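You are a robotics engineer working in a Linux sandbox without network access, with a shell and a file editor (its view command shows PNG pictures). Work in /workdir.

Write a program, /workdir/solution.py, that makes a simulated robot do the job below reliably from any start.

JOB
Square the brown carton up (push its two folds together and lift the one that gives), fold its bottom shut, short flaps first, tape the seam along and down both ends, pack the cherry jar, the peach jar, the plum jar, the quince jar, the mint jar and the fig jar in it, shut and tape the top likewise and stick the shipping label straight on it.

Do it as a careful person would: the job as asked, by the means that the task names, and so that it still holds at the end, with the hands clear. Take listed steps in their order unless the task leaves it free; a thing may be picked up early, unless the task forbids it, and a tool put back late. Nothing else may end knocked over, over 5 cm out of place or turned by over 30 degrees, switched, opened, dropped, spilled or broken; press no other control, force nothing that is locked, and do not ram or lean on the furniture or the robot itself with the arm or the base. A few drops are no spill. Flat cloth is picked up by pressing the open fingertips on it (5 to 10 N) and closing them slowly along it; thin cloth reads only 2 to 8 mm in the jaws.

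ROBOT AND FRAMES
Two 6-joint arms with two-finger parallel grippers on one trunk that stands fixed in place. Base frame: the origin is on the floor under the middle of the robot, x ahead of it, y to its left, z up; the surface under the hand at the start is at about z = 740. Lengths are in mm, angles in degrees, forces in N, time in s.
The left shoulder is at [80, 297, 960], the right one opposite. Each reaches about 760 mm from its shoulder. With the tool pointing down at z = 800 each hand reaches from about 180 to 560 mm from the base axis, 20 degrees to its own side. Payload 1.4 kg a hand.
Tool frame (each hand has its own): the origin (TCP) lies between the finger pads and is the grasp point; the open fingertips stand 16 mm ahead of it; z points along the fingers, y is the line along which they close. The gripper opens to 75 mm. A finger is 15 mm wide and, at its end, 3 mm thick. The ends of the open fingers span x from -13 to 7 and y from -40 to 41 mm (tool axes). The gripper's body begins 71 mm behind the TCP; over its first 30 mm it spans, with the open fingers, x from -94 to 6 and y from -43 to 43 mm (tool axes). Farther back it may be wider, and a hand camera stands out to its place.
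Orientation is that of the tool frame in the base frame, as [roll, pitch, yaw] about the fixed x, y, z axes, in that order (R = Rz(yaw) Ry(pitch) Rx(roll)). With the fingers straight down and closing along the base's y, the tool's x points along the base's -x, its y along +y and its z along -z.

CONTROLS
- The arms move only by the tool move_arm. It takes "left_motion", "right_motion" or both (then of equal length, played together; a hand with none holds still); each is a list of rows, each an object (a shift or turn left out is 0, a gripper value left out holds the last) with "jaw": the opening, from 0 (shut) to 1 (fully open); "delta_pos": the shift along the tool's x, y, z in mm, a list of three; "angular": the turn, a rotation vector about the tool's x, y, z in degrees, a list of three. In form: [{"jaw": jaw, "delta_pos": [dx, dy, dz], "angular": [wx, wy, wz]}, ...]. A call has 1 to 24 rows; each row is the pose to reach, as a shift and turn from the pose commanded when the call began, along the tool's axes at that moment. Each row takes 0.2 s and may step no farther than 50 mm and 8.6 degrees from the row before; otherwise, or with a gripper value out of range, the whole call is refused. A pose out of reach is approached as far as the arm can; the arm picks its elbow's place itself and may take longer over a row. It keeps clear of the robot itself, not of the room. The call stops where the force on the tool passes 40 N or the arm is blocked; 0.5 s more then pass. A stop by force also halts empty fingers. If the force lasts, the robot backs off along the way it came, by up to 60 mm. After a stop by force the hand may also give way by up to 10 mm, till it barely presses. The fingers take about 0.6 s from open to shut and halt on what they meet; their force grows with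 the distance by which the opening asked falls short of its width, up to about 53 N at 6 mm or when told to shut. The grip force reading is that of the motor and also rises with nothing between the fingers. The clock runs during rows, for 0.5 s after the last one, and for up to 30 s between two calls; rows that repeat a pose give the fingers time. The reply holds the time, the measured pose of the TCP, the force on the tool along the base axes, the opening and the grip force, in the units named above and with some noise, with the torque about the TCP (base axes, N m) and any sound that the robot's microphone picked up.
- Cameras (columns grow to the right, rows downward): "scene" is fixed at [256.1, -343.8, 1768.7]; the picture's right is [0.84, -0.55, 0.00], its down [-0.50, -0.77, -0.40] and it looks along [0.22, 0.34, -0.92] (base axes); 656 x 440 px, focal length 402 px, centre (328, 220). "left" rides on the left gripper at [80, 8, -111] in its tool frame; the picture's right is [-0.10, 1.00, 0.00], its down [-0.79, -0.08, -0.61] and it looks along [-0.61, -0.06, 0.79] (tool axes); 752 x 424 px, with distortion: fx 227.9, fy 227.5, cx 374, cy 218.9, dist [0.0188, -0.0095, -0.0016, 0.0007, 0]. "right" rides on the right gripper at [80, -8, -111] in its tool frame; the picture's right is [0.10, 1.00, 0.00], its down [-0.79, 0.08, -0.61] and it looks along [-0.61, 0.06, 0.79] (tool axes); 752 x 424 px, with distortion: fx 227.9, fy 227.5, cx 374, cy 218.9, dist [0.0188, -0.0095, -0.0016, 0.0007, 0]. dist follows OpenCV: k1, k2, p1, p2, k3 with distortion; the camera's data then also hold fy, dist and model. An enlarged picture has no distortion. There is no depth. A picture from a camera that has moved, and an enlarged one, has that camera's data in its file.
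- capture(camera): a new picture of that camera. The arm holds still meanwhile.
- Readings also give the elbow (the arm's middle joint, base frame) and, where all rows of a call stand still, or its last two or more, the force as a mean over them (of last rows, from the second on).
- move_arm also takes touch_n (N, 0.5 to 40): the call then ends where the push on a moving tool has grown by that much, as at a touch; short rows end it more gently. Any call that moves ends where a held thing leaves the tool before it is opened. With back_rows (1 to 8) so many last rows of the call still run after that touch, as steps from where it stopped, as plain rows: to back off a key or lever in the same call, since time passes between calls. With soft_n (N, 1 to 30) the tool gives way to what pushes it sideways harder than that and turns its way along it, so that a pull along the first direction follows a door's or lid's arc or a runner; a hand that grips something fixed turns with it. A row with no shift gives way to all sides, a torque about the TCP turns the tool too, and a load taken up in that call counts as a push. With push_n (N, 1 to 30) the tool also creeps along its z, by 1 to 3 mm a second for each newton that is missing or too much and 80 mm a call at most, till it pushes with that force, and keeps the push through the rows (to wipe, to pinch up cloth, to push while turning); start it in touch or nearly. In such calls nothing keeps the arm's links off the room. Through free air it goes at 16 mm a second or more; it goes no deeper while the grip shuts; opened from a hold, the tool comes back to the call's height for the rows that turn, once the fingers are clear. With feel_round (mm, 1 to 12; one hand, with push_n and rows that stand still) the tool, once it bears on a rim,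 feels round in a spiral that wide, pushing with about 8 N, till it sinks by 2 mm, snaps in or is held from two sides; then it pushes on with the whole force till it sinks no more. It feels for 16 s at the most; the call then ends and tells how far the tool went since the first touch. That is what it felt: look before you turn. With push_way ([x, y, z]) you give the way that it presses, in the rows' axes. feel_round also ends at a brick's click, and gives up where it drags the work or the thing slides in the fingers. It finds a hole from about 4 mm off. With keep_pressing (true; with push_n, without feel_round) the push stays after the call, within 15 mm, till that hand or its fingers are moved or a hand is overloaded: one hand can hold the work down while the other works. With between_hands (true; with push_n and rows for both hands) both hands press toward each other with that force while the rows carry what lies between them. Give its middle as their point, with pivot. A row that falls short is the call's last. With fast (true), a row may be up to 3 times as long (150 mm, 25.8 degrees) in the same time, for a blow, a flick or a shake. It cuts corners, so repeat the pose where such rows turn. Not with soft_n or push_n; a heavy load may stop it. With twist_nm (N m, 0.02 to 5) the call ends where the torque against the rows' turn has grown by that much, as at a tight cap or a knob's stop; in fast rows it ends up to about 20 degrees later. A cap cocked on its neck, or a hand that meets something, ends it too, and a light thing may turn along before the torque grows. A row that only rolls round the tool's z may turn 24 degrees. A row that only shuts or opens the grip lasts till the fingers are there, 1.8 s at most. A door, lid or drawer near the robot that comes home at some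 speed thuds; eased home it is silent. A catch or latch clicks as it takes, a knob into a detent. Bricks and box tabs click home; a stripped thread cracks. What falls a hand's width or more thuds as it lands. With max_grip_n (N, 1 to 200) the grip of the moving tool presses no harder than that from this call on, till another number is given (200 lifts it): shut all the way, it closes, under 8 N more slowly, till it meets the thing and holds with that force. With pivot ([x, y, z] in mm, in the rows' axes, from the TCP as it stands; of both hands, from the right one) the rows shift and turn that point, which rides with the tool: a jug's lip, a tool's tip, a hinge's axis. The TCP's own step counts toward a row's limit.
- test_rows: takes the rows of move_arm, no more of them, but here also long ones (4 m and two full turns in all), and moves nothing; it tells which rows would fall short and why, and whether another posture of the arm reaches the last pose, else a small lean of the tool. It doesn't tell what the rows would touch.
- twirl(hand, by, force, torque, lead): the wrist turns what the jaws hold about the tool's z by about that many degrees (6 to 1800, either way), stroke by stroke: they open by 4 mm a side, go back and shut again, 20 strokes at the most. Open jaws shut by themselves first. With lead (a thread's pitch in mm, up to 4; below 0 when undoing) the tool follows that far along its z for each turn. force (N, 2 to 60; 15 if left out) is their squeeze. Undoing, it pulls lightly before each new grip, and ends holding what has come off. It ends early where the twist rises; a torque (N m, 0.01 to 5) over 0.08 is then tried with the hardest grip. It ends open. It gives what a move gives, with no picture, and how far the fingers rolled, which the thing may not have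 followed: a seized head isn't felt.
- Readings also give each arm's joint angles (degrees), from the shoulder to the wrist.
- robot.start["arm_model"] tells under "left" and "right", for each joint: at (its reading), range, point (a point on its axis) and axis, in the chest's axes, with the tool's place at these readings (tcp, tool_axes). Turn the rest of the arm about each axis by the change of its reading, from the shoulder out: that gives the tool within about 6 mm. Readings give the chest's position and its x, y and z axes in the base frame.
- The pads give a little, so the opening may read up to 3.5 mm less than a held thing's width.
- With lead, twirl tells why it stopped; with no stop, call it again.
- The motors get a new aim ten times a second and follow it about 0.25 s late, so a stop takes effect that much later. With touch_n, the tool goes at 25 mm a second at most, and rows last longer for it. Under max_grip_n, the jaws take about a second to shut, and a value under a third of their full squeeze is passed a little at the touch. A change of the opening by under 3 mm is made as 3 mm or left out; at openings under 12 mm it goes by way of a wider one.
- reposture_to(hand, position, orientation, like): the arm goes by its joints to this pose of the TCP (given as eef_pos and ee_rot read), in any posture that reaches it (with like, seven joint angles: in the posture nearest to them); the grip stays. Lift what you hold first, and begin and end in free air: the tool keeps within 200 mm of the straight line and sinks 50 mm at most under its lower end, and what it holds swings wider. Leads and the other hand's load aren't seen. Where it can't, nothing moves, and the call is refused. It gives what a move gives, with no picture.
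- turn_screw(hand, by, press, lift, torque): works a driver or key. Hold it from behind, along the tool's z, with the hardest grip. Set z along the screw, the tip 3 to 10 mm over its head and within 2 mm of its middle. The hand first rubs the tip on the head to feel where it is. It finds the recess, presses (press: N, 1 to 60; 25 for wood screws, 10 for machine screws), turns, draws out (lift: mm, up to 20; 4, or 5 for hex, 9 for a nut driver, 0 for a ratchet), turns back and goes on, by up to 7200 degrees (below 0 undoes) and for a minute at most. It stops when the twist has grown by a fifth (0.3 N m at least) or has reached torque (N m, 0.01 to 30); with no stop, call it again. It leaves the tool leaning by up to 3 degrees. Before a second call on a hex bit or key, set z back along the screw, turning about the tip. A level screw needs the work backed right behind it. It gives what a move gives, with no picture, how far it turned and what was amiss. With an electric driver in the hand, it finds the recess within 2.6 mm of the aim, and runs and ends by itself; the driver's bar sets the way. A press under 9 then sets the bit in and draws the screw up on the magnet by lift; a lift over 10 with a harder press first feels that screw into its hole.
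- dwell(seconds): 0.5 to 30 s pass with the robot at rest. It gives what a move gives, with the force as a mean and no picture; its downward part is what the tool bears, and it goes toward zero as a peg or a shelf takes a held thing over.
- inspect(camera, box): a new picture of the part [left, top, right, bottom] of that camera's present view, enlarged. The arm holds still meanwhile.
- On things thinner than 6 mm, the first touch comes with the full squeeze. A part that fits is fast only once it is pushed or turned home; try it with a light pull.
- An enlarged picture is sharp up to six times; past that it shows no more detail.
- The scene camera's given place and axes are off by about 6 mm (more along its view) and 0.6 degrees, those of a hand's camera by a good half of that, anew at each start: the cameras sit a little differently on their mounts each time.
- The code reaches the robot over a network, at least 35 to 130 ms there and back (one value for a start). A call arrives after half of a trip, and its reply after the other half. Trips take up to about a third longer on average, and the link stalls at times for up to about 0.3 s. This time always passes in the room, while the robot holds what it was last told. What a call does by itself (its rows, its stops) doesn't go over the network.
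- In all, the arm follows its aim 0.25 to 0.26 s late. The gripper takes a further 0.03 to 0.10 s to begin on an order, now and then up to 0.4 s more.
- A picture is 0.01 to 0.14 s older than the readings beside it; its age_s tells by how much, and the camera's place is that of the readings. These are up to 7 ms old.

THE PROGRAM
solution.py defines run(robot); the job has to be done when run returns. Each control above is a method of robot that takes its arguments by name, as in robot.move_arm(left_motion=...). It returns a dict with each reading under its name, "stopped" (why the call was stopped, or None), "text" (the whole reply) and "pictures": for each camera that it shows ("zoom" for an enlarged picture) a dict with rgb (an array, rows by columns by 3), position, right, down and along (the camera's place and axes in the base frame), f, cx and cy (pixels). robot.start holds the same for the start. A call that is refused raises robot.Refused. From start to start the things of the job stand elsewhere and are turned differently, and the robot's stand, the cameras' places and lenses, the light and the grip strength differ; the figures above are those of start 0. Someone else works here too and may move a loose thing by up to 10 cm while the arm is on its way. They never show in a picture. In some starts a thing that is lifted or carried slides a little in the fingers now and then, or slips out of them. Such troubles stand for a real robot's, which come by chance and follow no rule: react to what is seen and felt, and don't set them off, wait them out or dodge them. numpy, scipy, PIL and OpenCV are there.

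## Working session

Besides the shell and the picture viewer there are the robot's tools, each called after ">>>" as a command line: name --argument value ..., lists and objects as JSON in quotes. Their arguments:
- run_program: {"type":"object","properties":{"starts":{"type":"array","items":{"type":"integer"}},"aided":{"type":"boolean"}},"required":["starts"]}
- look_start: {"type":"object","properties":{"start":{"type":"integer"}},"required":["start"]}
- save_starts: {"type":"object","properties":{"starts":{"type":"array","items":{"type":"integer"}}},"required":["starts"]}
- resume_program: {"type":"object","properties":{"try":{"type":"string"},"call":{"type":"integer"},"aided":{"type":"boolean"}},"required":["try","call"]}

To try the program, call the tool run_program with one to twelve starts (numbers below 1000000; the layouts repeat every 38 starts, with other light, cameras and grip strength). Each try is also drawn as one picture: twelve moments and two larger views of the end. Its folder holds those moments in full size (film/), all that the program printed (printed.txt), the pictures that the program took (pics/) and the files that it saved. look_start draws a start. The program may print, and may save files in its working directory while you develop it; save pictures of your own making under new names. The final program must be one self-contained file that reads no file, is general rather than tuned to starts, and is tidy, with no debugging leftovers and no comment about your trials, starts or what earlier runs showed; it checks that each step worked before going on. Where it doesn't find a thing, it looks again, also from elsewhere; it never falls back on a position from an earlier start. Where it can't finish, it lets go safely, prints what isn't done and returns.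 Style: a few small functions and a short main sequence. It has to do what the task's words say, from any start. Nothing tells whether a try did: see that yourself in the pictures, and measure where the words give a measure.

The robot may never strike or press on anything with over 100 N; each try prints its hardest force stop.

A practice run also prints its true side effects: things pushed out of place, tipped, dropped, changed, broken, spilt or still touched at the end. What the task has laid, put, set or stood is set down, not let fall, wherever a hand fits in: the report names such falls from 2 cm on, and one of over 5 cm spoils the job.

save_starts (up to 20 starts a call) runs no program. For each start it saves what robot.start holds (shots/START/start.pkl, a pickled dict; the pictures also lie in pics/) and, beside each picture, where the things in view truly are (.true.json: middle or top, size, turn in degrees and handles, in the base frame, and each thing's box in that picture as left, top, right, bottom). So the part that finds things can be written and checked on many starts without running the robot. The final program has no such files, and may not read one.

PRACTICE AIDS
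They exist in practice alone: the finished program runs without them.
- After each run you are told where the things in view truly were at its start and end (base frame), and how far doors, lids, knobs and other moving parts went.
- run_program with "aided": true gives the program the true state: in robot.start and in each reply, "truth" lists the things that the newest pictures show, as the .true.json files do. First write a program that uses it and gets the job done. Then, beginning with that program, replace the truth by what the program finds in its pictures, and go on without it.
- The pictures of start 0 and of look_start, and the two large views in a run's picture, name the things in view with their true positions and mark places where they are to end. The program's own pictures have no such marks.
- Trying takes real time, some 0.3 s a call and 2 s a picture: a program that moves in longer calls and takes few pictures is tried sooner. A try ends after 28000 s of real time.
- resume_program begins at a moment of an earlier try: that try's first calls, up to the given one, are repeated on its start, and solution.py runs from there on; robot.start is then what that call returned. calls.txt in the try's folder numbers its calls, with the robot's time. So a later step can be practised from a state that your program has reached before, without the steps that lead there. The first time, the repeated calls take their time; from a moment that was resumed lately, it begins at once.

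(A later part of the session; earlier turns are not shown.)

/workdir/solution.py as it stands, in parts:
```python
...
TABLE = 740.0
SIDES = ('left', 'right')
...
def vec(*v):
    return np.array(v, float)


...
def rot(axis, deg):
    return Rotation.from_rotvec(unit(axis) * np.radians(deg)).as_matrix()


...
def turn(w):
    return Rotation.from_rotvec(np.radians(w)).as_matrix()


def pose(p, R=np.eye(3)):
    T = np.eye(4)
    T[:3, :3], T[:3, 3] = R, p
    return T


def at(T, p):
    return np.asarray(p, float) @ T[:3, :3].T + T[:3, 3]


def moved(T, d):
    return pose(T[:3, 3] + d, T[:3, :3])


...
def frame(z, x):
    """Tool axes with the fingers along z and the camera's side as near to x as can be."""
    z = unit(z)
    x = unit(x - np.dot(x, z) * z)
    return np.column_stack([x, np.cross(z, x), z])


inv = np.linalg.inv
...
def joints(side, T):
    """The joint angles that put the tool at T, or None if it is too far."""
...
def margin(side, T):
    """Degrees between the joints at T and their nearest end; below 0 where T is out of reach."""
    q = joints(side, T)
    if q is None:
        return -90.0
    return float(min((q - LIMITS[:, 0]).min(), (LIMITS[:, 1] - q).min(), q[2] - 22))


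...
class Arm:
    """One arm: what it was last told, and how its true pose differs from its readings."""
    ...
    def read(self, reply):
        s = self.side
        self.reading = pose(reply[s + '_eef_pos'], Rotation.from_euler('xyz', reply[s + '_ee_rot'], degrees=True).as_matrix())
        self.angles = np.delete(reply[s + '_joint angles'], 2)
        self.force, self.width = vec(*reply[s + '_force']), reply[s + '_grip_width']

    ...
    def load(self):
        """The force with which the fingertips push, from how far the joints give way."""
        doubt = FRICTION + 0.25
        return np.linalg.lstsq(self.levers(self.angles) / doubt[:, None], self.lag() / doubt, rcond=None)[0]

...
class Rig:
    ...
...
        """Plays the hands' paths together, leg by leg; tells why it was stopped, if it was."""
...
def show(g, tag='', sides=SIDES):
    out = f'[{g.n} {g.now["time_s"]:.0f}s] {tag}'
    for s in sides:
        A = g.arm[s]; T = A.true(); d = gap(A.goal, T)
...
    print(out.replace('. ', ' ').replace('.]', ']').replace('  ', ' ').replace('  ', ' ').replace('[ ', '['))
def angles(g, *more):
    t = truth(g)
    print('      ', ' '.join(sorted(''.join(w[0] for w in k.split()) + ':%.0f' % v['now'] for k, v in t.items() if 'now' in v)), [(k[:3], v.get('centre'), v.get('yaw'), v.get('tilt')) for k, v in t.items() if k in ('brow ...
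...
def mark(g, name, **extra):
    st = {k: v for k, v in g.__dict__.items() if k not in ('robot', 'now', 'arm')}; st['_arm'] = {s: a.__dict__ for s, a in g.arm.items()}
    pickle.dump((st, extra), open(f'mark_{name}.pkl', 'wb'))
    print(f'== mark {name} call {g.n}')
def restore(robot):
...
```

View /workdir/pics/a.png

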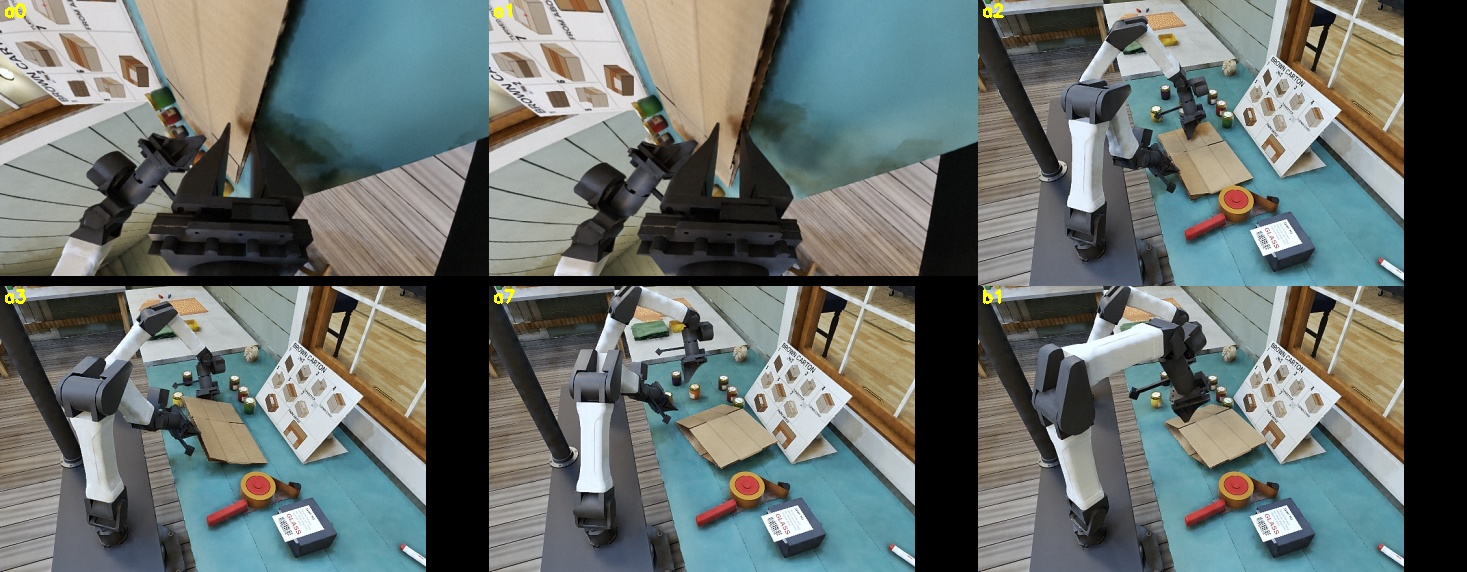

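```bash
cd /workdir; ls; ls dev
```

```text
dev
pics
runs
shots
solution.py
start0
b.py
base.py
cal1.py
cal2.py
cal29.pkl
cal3.py
cal37.pkl
cal4.py
cal5.py
calv.py
dbg.py
e1.py
e2.py
e3.py
e4.py
kin.py
l.sh
m.py
rig.py
rig0.py
s1.py
s2.py
t1.py
t2.py
t3.py
t4.py
```

```bash
cd /workdir/dev; cat base.py rig.py dbg.py
```

```text
import numpy as np
import cv2
from scipy.spatial.transform import Rotation

TABLE = 740.0
SIDES = ('left', 'right')
X, Y, Z = np.eye(3)
DOWN = np.diag([-1.0, 1.0, -1.0])
LIMITS = np.array([[-148, 148], [-88, 118], [2, 175], [-88, 88], [2, 178], [-118, 118]], float)


def vec(*v):
    return np.array(v, float)


def unit(v):
    v = np.asarray(v, float)
    return v / np.linalg.norm(v)


def rot(axis, deg):
    return Rotation.from_rotvec(unit(axis) * np.radians(deg)).as_matrix()


def rotvec(R):
    return np.degrees(Rotation.from_matrix(R).as_rotvec())


def turn(w):
    return Rotation.from_rotvec(np.radians(w)).as_matrix()


def pose(p, R=np.eye(3)):
    T = np.eye(4)
    T[:3, :3], T[:3, 3] = R, p
    return T


def at(T, p):
    return np.asarray(p, float) @ T[:3, :3].T + T[:3, 3]


def moved(T, d):
    return pose(T[:3, 3] + d, T[:3, :3])


def about(point, axis, deg):
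    R = rot(axis, deg)
    return pose(point - R @ point, R)


def between(A, B, s):
    return pose(A[:3, 3] + s * (B[:3, 3] - A[:3, 3]), A[:3, :3] @ turn(s * rotvec(A[:3, :3].T @ B[:3, :3])))


def frame(z, x):
    """Tool axes with the fingers along z and the camera's side as near to x as can be."""
    z = unit(z)
    x = unit(x - np.dot(x, z) * z)
    return np.column_stack([x, np.cross(z, x), z])


inv = np.linalg.inv


def chain(side, q):
    """Joint places, joint axes and the tool's pose at the six joint angles q."""
    s = 1.0 if side == 'left' else -1.0
    places = [(60, 300 * s, 919), (80, 300 * s, 960), (80, 300 * s, 1224), (325, 300 * s, 1284), (325, 300 * s, 1210), (325, 300 * s, 1175)]
    axes = [-s * Z, Y, Y, Y, s * X, s * Z]
    T, P, A = np.eye(4), [], []
    for p, a, d in zip(places, axes, np.asarray(q) - (0, 0, 90, 90, 90, 0)):
        P.append(at(T, p))
        A.append(T[:3, :3] @ a)
        T = T @ about(vec(*p), a, d)
    return np.array(P), np.array(A), T @ pose((281, 300 * s, 1043.7), DOWN)


def joints(side, T):
    """The joint angles that put the tool at T, or None if it is too far."""
    s = 1.0 if side == 'left' else -1.0
    w = at(T, (-44, 0, -166.3)) - (60, 300 * s, 960)
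    az = np.arctan2(w[1], w[0])
    Rz = rot(Z, -np.degrees(az))
    R, w = Rz @ T[:3, :3], Rz @ w
    u = unit(R[:, 2] * (1, 0, 1))
    r, _, h = w - 74 * u - (20, 0, 0)
    fore = np.hypot(245, 60)
    c = (r * r + h * h - 264 ** 2 - fore ** 2) / (2 * 264 * fore)
    if abs(c) > 1:
        return None
    bend = np.arccos(c)
    q2 = np.degrees(np.arctan2(r, h) - np.arctan2(fore * np.sin(bend), 264 + fore * c))
    q3 = np.degrees(bend + np.arctan2(60, 245))
    pitch = np.degrees(np.arctan2(-u[0], -u[2]))
    lean = np.degrees(np.arcsin(np.clip(R[1, 2], -1, 1)))
    rest = (rot(Y, pitch) @ rot(X, lean)).T @ R @ DOWN.T
    q4 = (pitch - q2 - q3 + 180 + 180) % 360 - 180
    return vec(-s * np.degrees(az), q2, q3, q4, 90 + s * lean, s * np.degrees(np.arctan2(rest[1, 0], rest[0, 0])))


def margin(side, T):
    """Degrees between the joints at T and their nearest end; below 0 where T is out of reach."""
    q = joints(side, T)
    if q is None:
        return -90.0
    return float(min((q - LIMITS[:, 0]).min(), (LIMITS[:, 1] - q).min(), q[2] - 22))


FRICTION = vec(0.06, 0.25, 0.15, 0.9, 0.85, 1.0)
STIFFNESS = vec(5.3, 4.6, 4.6, 0.29, 0.27, 0.18)
BACKLASH = vec(0.16, 0.08, 0.05, 0.45, 0.43, 0.53)
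# Spread of an arm's unknown faults: joint zeros, sag under gravity, mounting, link lengths, camera mount.
FAULT_SPREAD = vec(1, 1, 1.2, 1.8, 1.5, 2.2, .1, .15, .6, .5, 6, 4, 3, .3, .3, 2, 2, 2, 2.5, 2.5, 2.5, .35, .35, .35)
FAULT_MEAN = vec(0, 0, 0, 0, 0, 0, .03, .1, .5, .2, *[0] * 14)


def faults(side, q):
    """How each fault shifts and turns the tool (6 x 24), and how each joint does (6 x 6)."""
    P, A, T = chain(side, q)
    p = T[:3, 3]

    def spin(axis, centre):
        return np.r_[np.radians(np.cross(axis, p - centre)), axis]

    def slide(axis):
        return np.r_[axis, 0, 0, 0]

    links = [(1.45, (P[1] + P[2]) / 2), (1.0, (P[2] + P[3]) / 2), (0.45, 0.3 * P[3] + 0.7 * P[4]), (0.4, P[5]), (0.7, at(T, (-35, 0, -90)))]
    J = [spin(a, c) for a, c in zip(A, P)]
    sag = [J[j] * sum(A[j] @ np.cross(c - P[j], -0.00981 * m * Z) for m, c in links[j - 1:]) for j in (1, 2, 3, 4)]
    lens = at(T, (80, 0, -111))
    return np.array(J + sag + [slide(a) for a in (X, Y, Z)] + [spin(a, P[0]) for a in (X, Y)]
                    + [slide(unit(P[j + 1] - P[j])) for j in (1, 2, 3)]
                    + [slide(a) for a in T[:3, :3].T] + [spin(a, lens) for a in T[:3, :3].T]).T, np.array(J).T


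def nudged(T, twist):
    return pose(T[:3, 3] + twist[:3], turn(twist[3:]) @ T[:3, :3])


def gap(A, B):
    """The shift and turn that take pose A to pose B."""
    return np.r_[B[:3, 3] - A[:3, 3], rotvec(B[:3, :3] @ A[:3, :3].T)]


class Stuck(Exception):
    """The job cannot go on."""


class Arm:
    """One arm: what it was last told, and how its true pose differs from its readings."""

    def __init__(self, side, reply):
        self.side = side
        self.fault = FAULT_MEAN.copy()
        self.drift = np.zeros(6)
        self.push = np.zeros(3)
        self.jaw = 75.0
        self.read(reply)
        self.told = self.reading
        self.q = joints(side, self.reading)
        self.goal = self.true()

    def read(self, reply):
        s = self.side
        self.reading = pose(reply[s + '_eef_pos'], Rotation.from_euler('xyz', reply[s + '_ee_rot'], degrees=True).as_matrix())
        self.angles = np.delete(reply[s + '_joint angles'], 2)
        self.force, self.width = vec(*reply[s + '_force']), reply[s + '_grip_width']

    def lag(self):
        q = joints(self.side, self.told)
        return np.zeros(6) if q is None else q - self.angles

    def slack(self):
        return -BACKLASH * np.clip(self.lag() / FRICTION, -1, 1)

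    def true(self):
        F, J = faults(self.side, self.angles)
        return nudged(self.reading, F[:, :18] @ self.fault[:18] + J @ self.slack())

    def levers(self, q):
        """Degrees that each joint gives way for a newton at the fingertips."""
        P, A, T = chain(self.side, q)
        return np.cross(A, at(T, (0, 0, 12)) - P) / 1000 / STIFFNESS[:, None]

    def load(self):
        """The force with which the fingertips push, from how far the joints give way."""
        doubt = FRICTION + 0.25
        return np.linalg.lstsq(self.levers(self.angles) / doubt[:, None], self.lag() / doubt, rcond=None)[0]

    def order(self, T, push):
        """The pose to command so that the tool, coming along its path and pushing, truly gets to T."""
        q = self.q
        for _ in range(2):
            q = joints(self.side, nudged(T, -faults(self.side, q)[0][:, :18] @ self.fault[:18]))
            if q is None:
                raise Stuck(f'the {self.side} hand cannot reach {np.round(T[:3, 3])}')
        self.drift = np.clip(self.drift + (q - self.q) / 0.3, -1, 1)
        self.q = q
        q = q + self.drift * (FRICTION + BACKLASH) * 0.9 + self.levers(q) @ push
        if margin(self.side, chain(self.side, q)[2]) < 1: print('   !! margin', self.side, q)
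        return chain(self.side, np.clip(q, LIMITS[:, 0] + 0.5, LIMITS[:, 1] - 0.5))[2]


class Rig:
    """Both arms, driven by true poses in the base frame."""

    def __init__(self, robot):
        self.robot, self.now = robot, robot.start
        self.arm = {s: Arm(s, robot.start) for s in SIDES}
        self.n = 0

    def call(self, name, **args):
        reply = getattr(self.robot, name)(**args)
        self.n += 1
        if 'left_eef_pos' in reply:
            self.now = reply
            for arm in self.arm.values():
                arm.read(reply)
        return reply

    def goal(self, s):
        return self.arm[s].goal

    def tcp(self, s):
        return self.arm[s].true()

    def move(self, paths, step=30.0, swing=5.0, jaw=None, push=None, hold=0, **options):
        """Plays the hands' paths together, leg by leg; tells why it was stopped, if it was."""
        paths = {s: [p] if isinstance(p, np.ndarray) else list(p) for s, p in paths.items()}
        legs = max(map(len, paths.values()))
        paths = {s: [self.goal(s)] + p + p[-1:] * (legs - len(p)) for s, p in paths.items()}
        for s, width in (jaw or {}).items():
            self.arm[s].jaw = float(np.clip(width, 0, 75))
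        pushes = {s: np.array([self.arm[s].push, (push or {}).get(s, self.arm[s].push)], float) for s in paths}
        rows = []
        for k in range(legs):
            gaps = np.array([gap(p[k], p[k + 1]) for p in paths.values()])
            n = max(1, int(np.ceil(max(np.linalg.norm(gaps[:, :3], axis=1).max() / step, np.linalg.norm(gaps[:, 3:], axis=1).max() / swing) - 1e-6)))
            for i in range(1, n + 1):
                goals = {s: between(p[k], p[k + 1], i / n) for s, p in paths.items()}
                share = (k + i / n) / legs
                orders = {s: self.arm[s].order(goals[s], (1 - share, share) @ pushes[s]) for s in paths}
                last = rows[-1][1] if rows else {s: self.arm[s].told for s in paths}
                gaps = np.array([gap(last[s], orders[s]) for s in paths])
                m = int(max(np.linalg.norm(gaps[:, :3], axis=1).max() / 49, np.linalg.norm(gaps[:, 3:], axis=1).max() / 8.4)) + 1
                rows += [(goals, {s: between(last[s], orders[s], (j + 1) / m) for s in paths}) for j in range(m)]
        rows += rows[-1:] * hold
        for i in range(0, len(rows), 24):
            part = rows[i:i + 24]
            motion = {}
            for s in paths:
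                steps = [inv(self.arm[s].told) @ orders[s] for _, orders in part]
                motion[s + '_motion'] = [{'jaw': self.arm[s].jaw / 75, 'delta_pos': D[:3, 3].tolist(), 'angular': rotvec(D[:3, :3]).tolist()} for D in steps]
            reply = self.call('move_arm', **motion, **options)
            extra = [l for l in reply['text'].split('\n') if not l.startswith(('left_', 'right_', 'chest', 'time_s', 'left joints allow', 'right joints allow', 'stops so'))]
            if extra: print('   >>', extra)
            cut = reply['stopped'] or ('out of reach' if 'out of reach' in reply['text'] else None)
            for s in paths:
                arm = self.arm[s]
                if reply['stopped'] or s + ' hand out of reach' in reply['text']:
                    arm.told, arm.q = arm.reading, arm.angles
                    arm.drift, arm.push = np.zeros(6), np.zeros(3)
                    arm.goal = arm.true()
                else:
                    arm.goal, arm.told, arm.push = part[-1][0][s], part[-1][1][s], pushes[s][1]
            if cut:
                return cut
        return None

    def go(self, s, *path, jaw=None, push=None, **options):
        return self.move({s: list(path) or [self.goal(s)]}, jaw=None if jaw is None else {s: jaw}, push=None if push is None else {s: push}, **options)

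    def shift(self, s, d, **options):
        return self.go(s, moved(self.goal(s), d), **options)

    def grip(self, s, width, **options):
        return self.go(s, jaw=width, hold=3, **options)


import pickle, base64, json
np.set_printoptions(precision=1, suppress=True, linewidth=200)
def truth(g):
    return {t['name'].replace('brown carton ', ''): t for t in g.now.get('truth', [])}
def show(g, tag='', sides=SIDES):
    out = f'[{g.n} {g.now["time_s"]:.0f}s] {tag}'
    for s in sides:
        A = g.arm[s]; T = A.true(); d = gap(A.goal, T)
        out += f' | {s[0]} {T[:3,3].round()} off {d[:3].round()} r{d[3:].round()} P{A.load().round()} w{A.width}'
    print(out.replace('. ', ' ').replace('.]', ']').replace('  ', ' ').replace('  ', ' ').replace('[ ', '['))
def angles(g, *more):
    t = truth(g)
    print('      ', ' '.join(sorted(''.join(w[0] for w in k.split()) + ':%.0f' % v['now'] for k, v in t.items() if 'now' in v)), [(k[:3], v.get('centre'), v.get('yaw'), v.get('tilt')) for k, v in t.items() if k in ('brown carton',) + more])
def snap(g, name, cam='scene', box=None):
    r = g.call('capture', camera=cam) if box is None else g.call('inspect', camera=cam, box=[int(v) for v in box])
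    p = r['pictures'][cam if box is None else 'zoom']
    if 'truth' in r: g.now = dict(g.now, truth=r['truth'])
    cv2.imwrite(f'{name}.png', p['rgb'][:, :, ::-1])
    pickle.dump(dict(pic=p, now={k: v for k, v in g.now.items() if k != 'pictures'}, arm={s: dict(a.__dict__) for s, a in g.arm.items()}), open(f'{name}.pkl', 'wb'))
    return p
def mark(g, name, **extra):
    st = {k: v for k, v in g.__dict__.items() if k not in ('robot', 'now', 'arm')}; st['_arm'] = {s: a.__dict__ for s, a in g.arm.items()}
    pickle.dump((st, extra), open(f'mark_{name}.pkl', 'wb'))
    print(f'== mark {name} call {g.n}')
def restore(robot):
    g = Rig(robot)
    if not STATE: g.scene0 = {k: v for k, v in robot.start['pictures']['scene'].items() if k != 'rgb'}
    if STATE:
        st, extra = pickle.loads(base64.b64decode(STATE))
        for s, d in st.pop('_arm').items(): g.arm[s].__dict__.update(d)
        g.__dict__.update(st)
        return g, extra
    for k, (p, f) in CAL.items():
        if np.linalg.norm(g.scene0['position'] - p) < 3:
            for s in SIDES: g.arm[s].fault = np.array(f[s]); g.arm[s].goal = g.arm[s].true()
    return g, {}

import builtins
_log = []
def print(*a):
    _log.append(' '.join(str(x) for x in a))
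    with open('log.txt', 'a') as f: f.write(_log[-1] + '\n')
def proj(p, P):
    d = np.asarray(P, float) - p['position']
    return np.stack([p['cx'] + p['f'] * (d @ p['right']) / (d @ p['along']), p['cy'] + p['f'] * (d @ p['down']) / (d @ p['along'])], -1)
def snapat(g, name, P, r, sc=None):
    sc = sc or g.scene0
    u, v = proj(sc, P); h = r * sc['f'] / np.linalg.norm(P - sc['position'])
    return snap(g, name, 'scene', [max(0, u - 1.49 * h), max(0, v - h), min(655, u + 1.49 * h), min(439, v + h)])

NOM = {'left wall': (111.5,0,0), 'right wall': (-111.5,0,0), 'front wall': (0,-76.5,0), 'back wall': (0,76.5,0)}
for _w in list(NOM):
    for _e, _s in (('top', 1), ('bottom', -1)):
        NOM[_w.split()[0] + f' {_e} flap'] = NOM[_w][:2] + (_s * (42 if _w[0] in 'lr' else 46),)
def truebox(g, name='t'):
    snap(g, name); t = truth(g); t['front wall'] = t['brown carton']
    a = np.array([NOM[k] for k in NOM if k in t], float); b = np.array([t[k]['pivot' if 'flap' in k else 'centre'] for k in NOM if k in t])
    Rm = Rotation.align_vectors(b - b.mean(0), a - a.mean(0))[0].as_matrix()
    B = pose(b.mean(0) - Rm @ a.mean(0), Rm)
    angles(g); print('       box', B[:3, 3], 'x', (B[:3, 0] * 100).round(), 'z', (B[:3, 2] * 100).round())
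    return B
```

```bash
cd /workdir/dev; cat s1.py; echo ------; cat s2.py; echo -----; cat e3.py; cat b.py l.sh t4.py
```

```text
L, R = SIDES
def held(p, Rm, local=(0, 0, 16)):
    return pose(np.asarray(p, float) - Rm @ vec(*local), Rm)
def sc(deg):
    return np.sin(np.radians(deg)), np.cos(np.radians(deg))

def square(g, x0, yl, yl2):
    RL = lambda t: rot(X,-t)@rot(Y,-5)@DOWN
    RR = lambda t: rot(X,t)@rot(Y,-20)@DOWN
    def stop(y, z=744, t=34): return held((x0, y, z), RL(t))
    def hook(y, z, t): return held((x0, y, z), RR(t), (0, -22.5, 16))
    def corner(th, y, t, deep):
        s, c = sc(th)
        return hook(y-220-150*c-3*s, 743+(150+8)*s-deep, t)
    def both(l, r, f, down, **o): return g.move({L:l, R:r}, push={L:(0,-f*.6,-down),R:(0,f,0)}, **o)
    def shove(y, z, t): return held((x0, y, z), RR(t))
    def arc(th, t, deep):
        s, c = sc(th)
        return shove(yl+6-220-150*c-3*s-4, 743+150*s-deep, t)
    g.move({L: stop(yl+9, 860, 32), R: shove(yl-380, 860, 5)}, jaw={L:0,R:0})
    g.move({L: stop(yl+9, 741, 32), R: shove(yl-380, 742, 5)}, step=15); show(g)
    l0 = stop(yl+9, 740, 32)
    both(l0, shove(yl-368, 742, 5), 8, 10, step=3); show(g,'in')
    both(l0, shove(yl-365, 790, 5), 10, 10, step=8); show(g,'lift')
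    both([l0]*3, [shove(yl-362, 792, 8)]*3, 25, 15); show(g,'load'); snap(g,'a0'); angles(g)
    both(l0, shove(yl-360, 796, 20), 25, 15, swing=3); show(g,'pop'); snap(g,'a0'); angles(g)
    both(l0, shove(yl-358, 800, 30), 25, 15, swing=3); show(g,'pop'); snap(g,'a1'); angles(g)
    both(l0, [arc(a, 30, 3) for a in (26,30,35,40)], 6, 8); show(g,40); snap(g,'a2'); angles(g)
    both(l0, [arc(a, 30, 3+(a-40)*.2) for a in range(45,86,5)], 3, 6); show(g,85); snap(g,'a2b'); angles(g)
    both(l0, [arc(a, 30, 3+(a-40)*.2) for a in range(75,24,-10)]+[moved(arc(25,25,0),(0,-20,0)), moved(arc(25,20,0),(0,-20,40))], 0, 3); show(g,25); snap(g,'a2c'); angles(g)
    g.go(R, moved(corner(25, yl+6, 24, 0),(0,-20,35)), jaw=45)
    g.go(R, moved(corner(25, yl+6, 24, 0),(0,-20,-10)), corner(25, yl+6, 24, 8)); show(g,'V')
    both([stop(yl+9, 740, 32)], [corner(30+10*k, yl+6, 24, 8+k) for k in range(0,7)], 3, 0, step=12); show(g,90); snap(g,'a2d'); angles(g)
    both([stop(yl+9, 745, 34), stop(yl2+3, 745, 34)], [corner(90, yl+6, 24, 14), corner(90, yl2, 24, 14)], 3, 0, step=12); show(g,90); snap(g,'a3'); angles(g)
    mark(g,'d0')
    def press(th, t):
        s, c = sc(th)
        return held((x0, yl2-220-150*c+42, 746+150*s), RR(t), (0, 24, 16))
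    g.go(R, press(93, 20), push=(0,2,-10), step=5); show(g,'press'); snap(g,'a4'); angles(g)
    g.go(L, moved(g.goal(L),(0,30,5)), stop(yl2+130, 900), stop(yl2+160, 960), push=(0,0,0)); snap(g,'a5'); angles(g)
    g.go(R, *[press(a, 20-(a-90)*.4) for a in range(95,151,5)], step=8); show(g,150); snap(g,'a6'); angles(g)
    mark(g,'d60')
    g.go(R, *[press(a, 20-(a-90)*.4) for a in range(145,99,-5)], step=8, push=(0,0,-6)); show(g,100); snap(g,'a7'); angles(g)
    g.go(R, press(92, 19), moved(press(90, 19),(0,0,10)),  moved(press(90, 19),(0,-10,60)), step=8, push=(0,0,0))
------
L, R = SIDES
def held(p, Rm, local=(0, 0, 16)):
    return pose(np.asarray(p, float) - Rm @ vec(*local), Rm)
def sc(deg):
    return np.sin(np.radians(deg)), np.cos(np.radians(deg))
def lying(C):
    return C @ pose((0, 0, 78.5), np.column_stack([Y, Z, X]))
def rested(B):
    corners = at(B, [(i * 113, j * 78.5, k * 121.3) for i in (-1, 1) for j in (-1, 1) for k in (-1, 1)])
    return moved(B, (0, 0, TABLE - corners[:, 2].min()))

def square(g, C, shift, goal):
    """C: frame on the table under the front wall's middle, x along the tube toward its top, y toward the left fold."""
    E = 42
    skew = lambda e: rot(Y, e) @ rot(Z, 22) @ frame(X, -Y)
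    Rr = skew(E)
    way = lambda *v: C[:3, :3] @ vec(*v)
    def stop(y, z, t=32): return C @ held((-15, y, z), rot(X, -t) @ DOWN)
    def hook(x, z, jaw=22): return C @ held((x, -150, z), Rr, (7, jaw / 2, 16))
    def flap(th, dy=0, e=E):
        s, c = sc(th)
        return C @ held(vec(-46, dy - 150 * c, 5.3 + 150 * s) + rot(Y, e) @ vec(-48, 0, 0), skew(e))
    hold = lambda z: C @ held((0, 20, z), rot(X, -25) @ rot(Y, -10) @ DOWN)
    g.move({L: hold(120), R: hook(-135, 120)}, jaw={L: 0, R: 22})
    g.move({L: hold(10), R: hook(-135, 3.5)}, push={L: (0, 0, -5)}, step=20); g.go(L, push=(0, 0, -15)); show(g)
    g.go(R, hook(-114, 3.5), step=5); show(g, 'at'); snap(g, 'a0', R)
    g.go(R, hook(-114, 17), hook(-100, 26), hook(-88, 34), step=4); show(g, 'in'); snap(g, 'a1', R)
    g.go(R, flap(2), jaw=0, step=3, hold=2); show(g, 'pinch'); snap(g, 'a2'); angles(g)
    mark(g, 'pinch')
    g.go(L, hold(40), stop(119, 30), stop(119, 0), push=(0, 0, 0), step=15); g.go(L, push=(0, 0, -8))
    g.go(R, flap(2, 6), push=way(0, 6, 0), step=3)
    g.go(R, *[flap(a, 6) for a in range(5, 31, 3)]); show(g, 30); snap(g, 'a3'); angles(g)
    g.go(R, *[flap(a, 6) for a in range(35, 91, 5)], push=way(0, 3, 0)); show(g, 90); snap(g, 'a4'); angles(g)
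    g.move({L: [stop(119, 5), stop(113 + shift, 5)], R: [flap(90, 6), flap(90, shift)]}, push={L: way(0, -3, 0)}, step=12); show(g, 'over'); snap(g, 'a5'); angles(g)
    g.go(R, flap(95, shift), push=way(0, 2, -8), step=4)
    g.go(L, stop(143 + shift, 10), stop(240 + shift, 160), stop(270 + shift, 190), push=(0, 0, 0)); snap(g, 'a6'); angles(g)
    g.go(R, *[flap(a, shift) for a in range(100, 151, 5)], push=(0, 0, -5)); show(g, 150); snap(g, 'a7'); angles(g)
    g.go(R, *[flap(a, shift) for a in range(145, 89, -5)], push=(0, 0, 0)); show(g, 90); truebox(g, 'a8')
    mark(g, 'square')
    B0 = lying(C @ pose((0, shift, 0)))
    grip = lambda e: inv(B0) @ flap(90, shift, e)
    def stage(s, yaw, e):
        return rested(pose(B0[:3, 3] + s * (goal[:3, 3] - B0[:3, 3]), rot(Z, yaw) @ rot(C[:3, 1], 90 * s) @ B0[:3, :3])) @ grip(e)
    g.go(R, *[stage(s, 0, E - (E + 12) * s) for s in np.linspace(.1, 1, 10)], step=15); show(g, 'up'); truebox(g, 'a9')
    g.go(R, *[moved(stage(1, -110 * s, -12 + 12 * s), (0, 0, 3)) for s in np.linspace(.1, 1, 10)], stage(1, -110, 3), step=15); truebox(g, 'b0')
    g.grip(R, 30); g.shift(R, (0, 0, 50))
-----
def run(robot):
    g, _ = restore(robot)
    square(g, pose((440, 110, 740)), -100, pose((390, -50, 861.3), rot(Z, 160) @ rot(X, 180)))
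    truebox(g,'b1')
    mark(g,'stand')
#!/usr/bin/env python3
"""b.py parts... [@run:mark]  -> ../solution.py"""
import sys, glob, base64, pickle
src=''; state=''
for a in sys.argv[1:]:
    if a.startswith('@'):
        r,m=a[1:].split(':')
        d=glob.glob(f'/workdir/runs/{int(r):03d}_*')[0]
        raw=open(f'{d}/mark_{m}.pkl','rb').read()
        state=base64.b64encode(raw).decode()
        import pickletools
        print('try',d.split('/')[-1],[l for l in open(d+'/log.txt') if l.startswith(f'== mark {m} ')])
    else: src+=open(f'/workdir/dev/{a}.py').read()
open('/workdir/solution.py','w').write(src+f'\nSTATE = {state!r}\n')
compile(src,'solution','exec')
#!/bin/bash
# l.sh cols scale globs : log + montage of the newest run
d=$(ls -d /workdir/runs/* | tail -1); n=$(basename $d | cut -d_ -f1); echo $d; cut -c1-230 $d/log.txt; grep -A12 Traceback $d/printed.txt
[ -n "$1" ] && /workdir/dev/m.py $((10#$n)) "$@"
exec(open('../solution.py').read())
class Fake:
    def __init__(s):
        s.start=pickle.load(open('../shots/37/start.pkl','rb'))
    def move_arm(s,**k): return dict(s.start,text='left_',stopped=None)
    def dwell(s,**k): return dict(s.start,text='',stopped=None)
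def snap(*a,**k): pass
snapat=mark=angles=show=snap
def truebox(*a): return FAKEB
FAKEB=pose((400, 0, 861.3), rot(Z, 160) @ rot(X, 180))
print=lambda *a: None if '!!' in str(a[0]) else builtins.print(*a)
_o=Arm.order
def order(self,T,p):
    r=_o(self,T,p); m=margin(self.side,r); w=at(r,(-44,0,-166))
    if m<6 and np.random.rand()<.3: print(self.side,T[:3,3].round(),'margin',round(m),joints(self.side,r).round(),w.round())
    return r
Arm.order=order
run(Fake())
```

```bash
cd /workdir/dev; cat > s3.py <<'EOF'
L, R = SIDES
HALF = vec(113.5, 78.5, 121.3)
def held(p, Rm, local=(0, 0, 16)):
    return pose(np.asarray(p, float) - Rm @ vec(*local), Rm)
def sc(deg):
    return np.sin(np.radians(deg)), np.cos(np.radians(deg))
def rested(B, half=HALF):
    return moved(B, (0, 0, TABLE - B[2, 3] + np.abs(B[2, :3]) @ half))

def tip(g, B, k, end, yaw=0, start=-70, F=6):
    """Squeezes the two walls across the box's axis k and rolls it a quarter turn."""
    a = B[:3, k] * np.sign(B[1, k])
    out = {L: a, R: -a}
    d = rot(a, start) @ -Z
    def hand(s, off): return held(B[:3, 3] + out[s] * (HALF[k] + off), frame(d - out[s], -out[s]), (7, 0, 16))
    g.move({s: [moved(hand(s, 40), (0, 0, 130)), hand(s, 25)] for s in SIDES}, jaw={L: 60, R: 60}); show(g)
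    g.move({s: hand(s, 0) for s in SIDES}, step=6)
    g.move({s: hand(s, 0) for s in SIDES}, push={s: -F * out[s] for s in SIDES}, hold=2); show(g, 'squeeze'); snap(g, 'sq')
    def stage(u): return moved(rested(pose(B[:3, 3] + u * (end - B[:3, 3]), rot(Z, yaw * u) @ rot(a, 90 * u) @ B[:3, :3])), (0, 0, 12))
    path = [stage(u) for u in np.linspace(0, 1, 10)]
    path.append(rested(path[-1]))
    g.move({s: [P @ inv(B) @ hand(s, 0) for P in path[:5]] for s in SIDES}, step=12); show(g, 'half'); snap(g, 'half'); angles(g)
    g.move({s: [P @ inv(B) @ hand(s, 0) for P in path[5:]] for s in SIDES}, step=12, push={s: -F * rot(Z, yaw) @ out[s] for s in SIDES}); show(g, 'down'); snap(g, 'down')
    g.move({s: path[-1] @ inv(B) @ hand(s, 0) for s in SIDES}, push={s: (0, 0, 0) for s in SIDES}, hold=1)
    g.move({s: [path[-1] @ inv(B) @ hand(s, 25), moved(path[-1] @ inv(B) @ hand(s, 50), (0, 0, 90))] for s in SIDES}, step=15)
EOF
cat > e5.py <<'EOF'
def run(robot):
    g, _ = restore(robot)
    B = FAKEB if 'FAKEB' in globals() else truebox(g, 'a0')
    tip(g, B, 0, vec(390, -20, 0))
    truebox(g, 'b1')
    mark(g, 'stand')
EOF
cat > t4.py <<'EOF'
import sys
exec(open('../solution.py').read())
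class Fake:
    def __init__(s):
        s.start=pickle.load(open('../shots/37/start.pkl','rb'))
    def move_arm(s,**k): return dict(s.start,text='left_',stopped=None)
    def dwell(s,**k): return dict(s.start,text='',stopped=None)
def snap(*a,**k): pass
snapat=mark=angles=show=snap
def truebox(*a): return FAKEB
FAKEB=eval(sys.argv[1]) if len(sys.argv)>1 else pose((400, 0, 861.3), rot(Z, 160) @ rot(X, 180))
print=lambda *a: None if '!!' in str(a[0]) else builtins.print(*a)
_o=Arm.order
def order(self,T,p):
    r=_o(self,T,p); m=margin(self.side,r); w=at(r,(-44,0,-166))
    if (m<6 or (w[0]<190 and abs(w[1])<200)) and np.random.rand()<.3: print(self.side,T[:3,3].round(),'margin',round(m),joints(self.side,r).round(),w.round())
    return r
Arm.order=order
run(Fake())
EOF
./b.py base rig calv dbg s3 e5 @16:square; python3 t4.py "pose((440,-28,818.6),np.column_stack([Y,Z,X]))"
```

```text
try 016_start37 ['== mark square call 32\n']
left [434. 130. 847.] margin 5 [  4.  44. 146. -83.  51.  97.] [348. 277. 877.]
right [ 434. -178.  821.] margin 0 [ -6.  49. 147. -88.  39.  88.] [ 340. -328.  857.]
left [434. 117. 821.] margin 1 [  7.  51. 144. -87.  53.  98.] [347. 264. 850.]
right [ 434. -173.  821.] margin 0 [ -5.  49. 147. -88.  40.  89.] [ 339. -322.  856.]
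right [ 434. -168.  821.] margin 0 [ -4.  50. 147. -88.  41.  89.] [ 339. -317.  855.]
left [434. 107. 821.] margin 0 [  9.  52. 144. -88.  55.  99.] [347. 254. 849.]
right [ 434. -163.  821.] margin 0 [ -3.  50. 147. -88.  42.  90.] [ 338. -312.  855.]
left [434. 102. 833.] margin 3 [ 10.  48. 145. -85.  54.  99.] [346. 247. 863.]
right [ 392. -200.  957.] margin 5 [-9. 29. 93. 83. 48. 78.] [ 413. -353. 1044.]
```

View /workdir/start0/pics/000_scene.png

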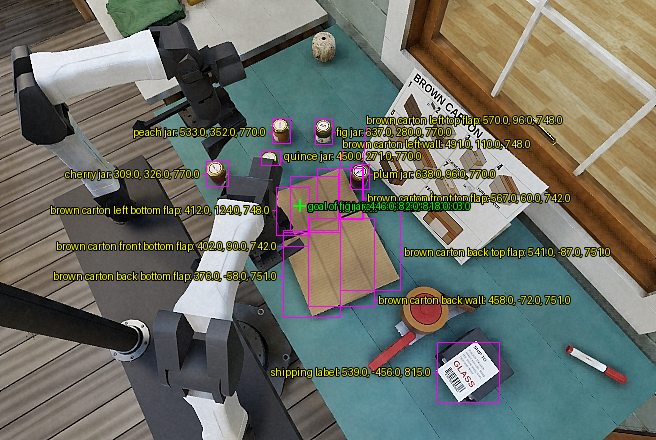

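```bash
cd /workdir/dev; python3 - <<'EOF'
s=open('s3.py').read()
s=s.replace("start=-70","start=-62").replace("moved(path[-1] @ inv(B) @ hand(s, 50), (0, 0, 90))]","moved(path[6] @ inv(B) @ hand(s, 60), (0, 0, 70))]")
open('s3.py','w').write(s)
EOF
./b.py base rig calv dbg s3 e5 @16:square; python3 t4.py "pose((440,-28,818.6),np.column_stack([Y,Z,X]))"
```

```text
try 016_start37 ['== mark square call 32\n']
```

>>> resume_program --try "016_start37" --call 32 --aided true

```text
start 37: the program ran to its end; ended at 65 s after 12 calls; force stops 2, the hardest at 44 N; side effects: none; picture: runs/020_start37/film.png
truly, at the start (base frame, mm): brown carton middle [440.0, 110.0, 742.0], turned -90.0 degrees; cherry jar middle [634.0, 268.0, 770.0], turned 34.0 degrees; brown carton inside top [400.0, 110.0, 818.0], turned -90.0 degrees; peach jar middle [479.0, 336.0, 770.0], turned -90.0 degrees; plum jar middle [425.0, 478.0, 770.0], turned -170.0 degrees; quince jar middle [345.0, 316.0, 770.0], turned 68.0 degrees; mint jar middle [628.0, 180.0, 770.0], turned 109.0 degrees; fig jar middle [629.0, 368.0, 770.0], turned 34.0 degrees; shipping label middle [525.0, -390.0, 815.0], turned -90.0 degrees; brown carton back bottom flap middle [356.0, -40.0, 751.0], turned to 0.0 degrees (shut 90.0, open 0.0); brown carton right bottom flap middle [360.0, -75.0, 744.0], turned to -0.0 degrees (shut 90.0, open 0.0); brown carton left bottom flap middle [360.0, 145.0, 748.0], turned to 0.0 degrees (shut 90.0, open 0.0); brown carton front bottom flap middle [356.0, 110.0, 742.0], turned to 0.0 degrees (shut 90.0, open 0.0); brown carton back wall middle [440.0, -40.0, 751.0], turned to 178.0 degrees (shut 90.0, open 0.0); brown carton right wall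 middle [440.0, -75.0, 744.0], turned to 2.0 degrees (shut 90.0, open 0.0); brown carton left wall middle [440.0, 145.0, 748.0], turned to 2.0 degrees (shut 90.0, open 0.0)
truly, at the end (base frame, mm): brown carton middle [422.0, -13.0, 742.0], turned -85.0 degrees; cherry jar middle [634.0, 268.0, 770.0], turned 34.0 degrees; brown carton inside top [383.0, -17.0, 818.0], turned -85.0 degrees; peach jar middle [479.0, 336.0, 770.0], turned -90.0 degrees; plum jar middle [425.0, 478.0, 770.0], turned -170.0 degrees; quince jar middle [345.0, 316.0, 770.0], turned 68.0 degrees; mint jar middle [628.0, 180.0, 770.0], turned 109.0 degrees; fig jar middle [629.0, 368.0, 770.0], turned 34.0 degrees; shipping label middle [525.0, -390.0, 815.0], turned -90.0 degrees; brown carton left wall middle [413.0, 95.0, 819.0], turned to 87.5 degrees (shut 90.0, open 0.0); brown carton right wall middle [432.0, -128.0, 819.0], turned to 87.5 degrees (shut 90.0, open 0.0); brown carton left bottom flap middle [334.0, 88.0, 819.0], turned to -0.0 degrees (shut 90.0, open 0.0); brown carton right bottom flap middle [352.0, -135.0, 818.0], turned to -0.0 degrees (shut 90.0, open 0.0); brown carton left top flap middle [493.0, 102.0, 819.0], turned to 0.0 degrees (shut 90.0, open 0.0); brown carton right top flap middle [512.0, -121.0, 818.0], turned to -0.0 degrees (shut 90.0, open 0.0); brown carton back wall middle [423.0, -20.0, 895.0], turned to 92.5 degrees (shut 90.0, open 0.0)
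truly, parts that move: brown carton back bottom flap turns from 90 (shut) to 0 (open) degrees: 0 at the start, 0 to 0 on the way, 0 at the end; brown carton right bottom flap turns from 90 (shut) to 0 (open) degrees: -0 at the start, -0 to -0 on the way, -0 at the end; brown carton left bottom flap turns from 90 (shut) to 0 (open) degrees: 0 at the start, 0 to 0 on the way, -0 at the end; brown carton front bottom flap turns from 90 (shut) to 0 (open) degrees: 0 at the start, 0 to 0.3 on the way, 0.3 at the end; brown carton back wall turns from 90 (shut) to 0 (open) degrees: 178 at the start, 45 to 178 on the way, 92.5 at the end; brown carton right wall turns from 90 (shut) to 0 (open) degrees: 2 at the start, 2 to 135 on the way, 87.5 at the end; brown carton left wall turns from 90 (shut) to 0 (open) degrees: 2 at the start, 2 to 135 on the way, 87.5 at the end; brown carton left top flap turns from 90 (shut) to 0 (open) degrees: 0 at the start, 0 to 0 on the way, 0 at the end
```

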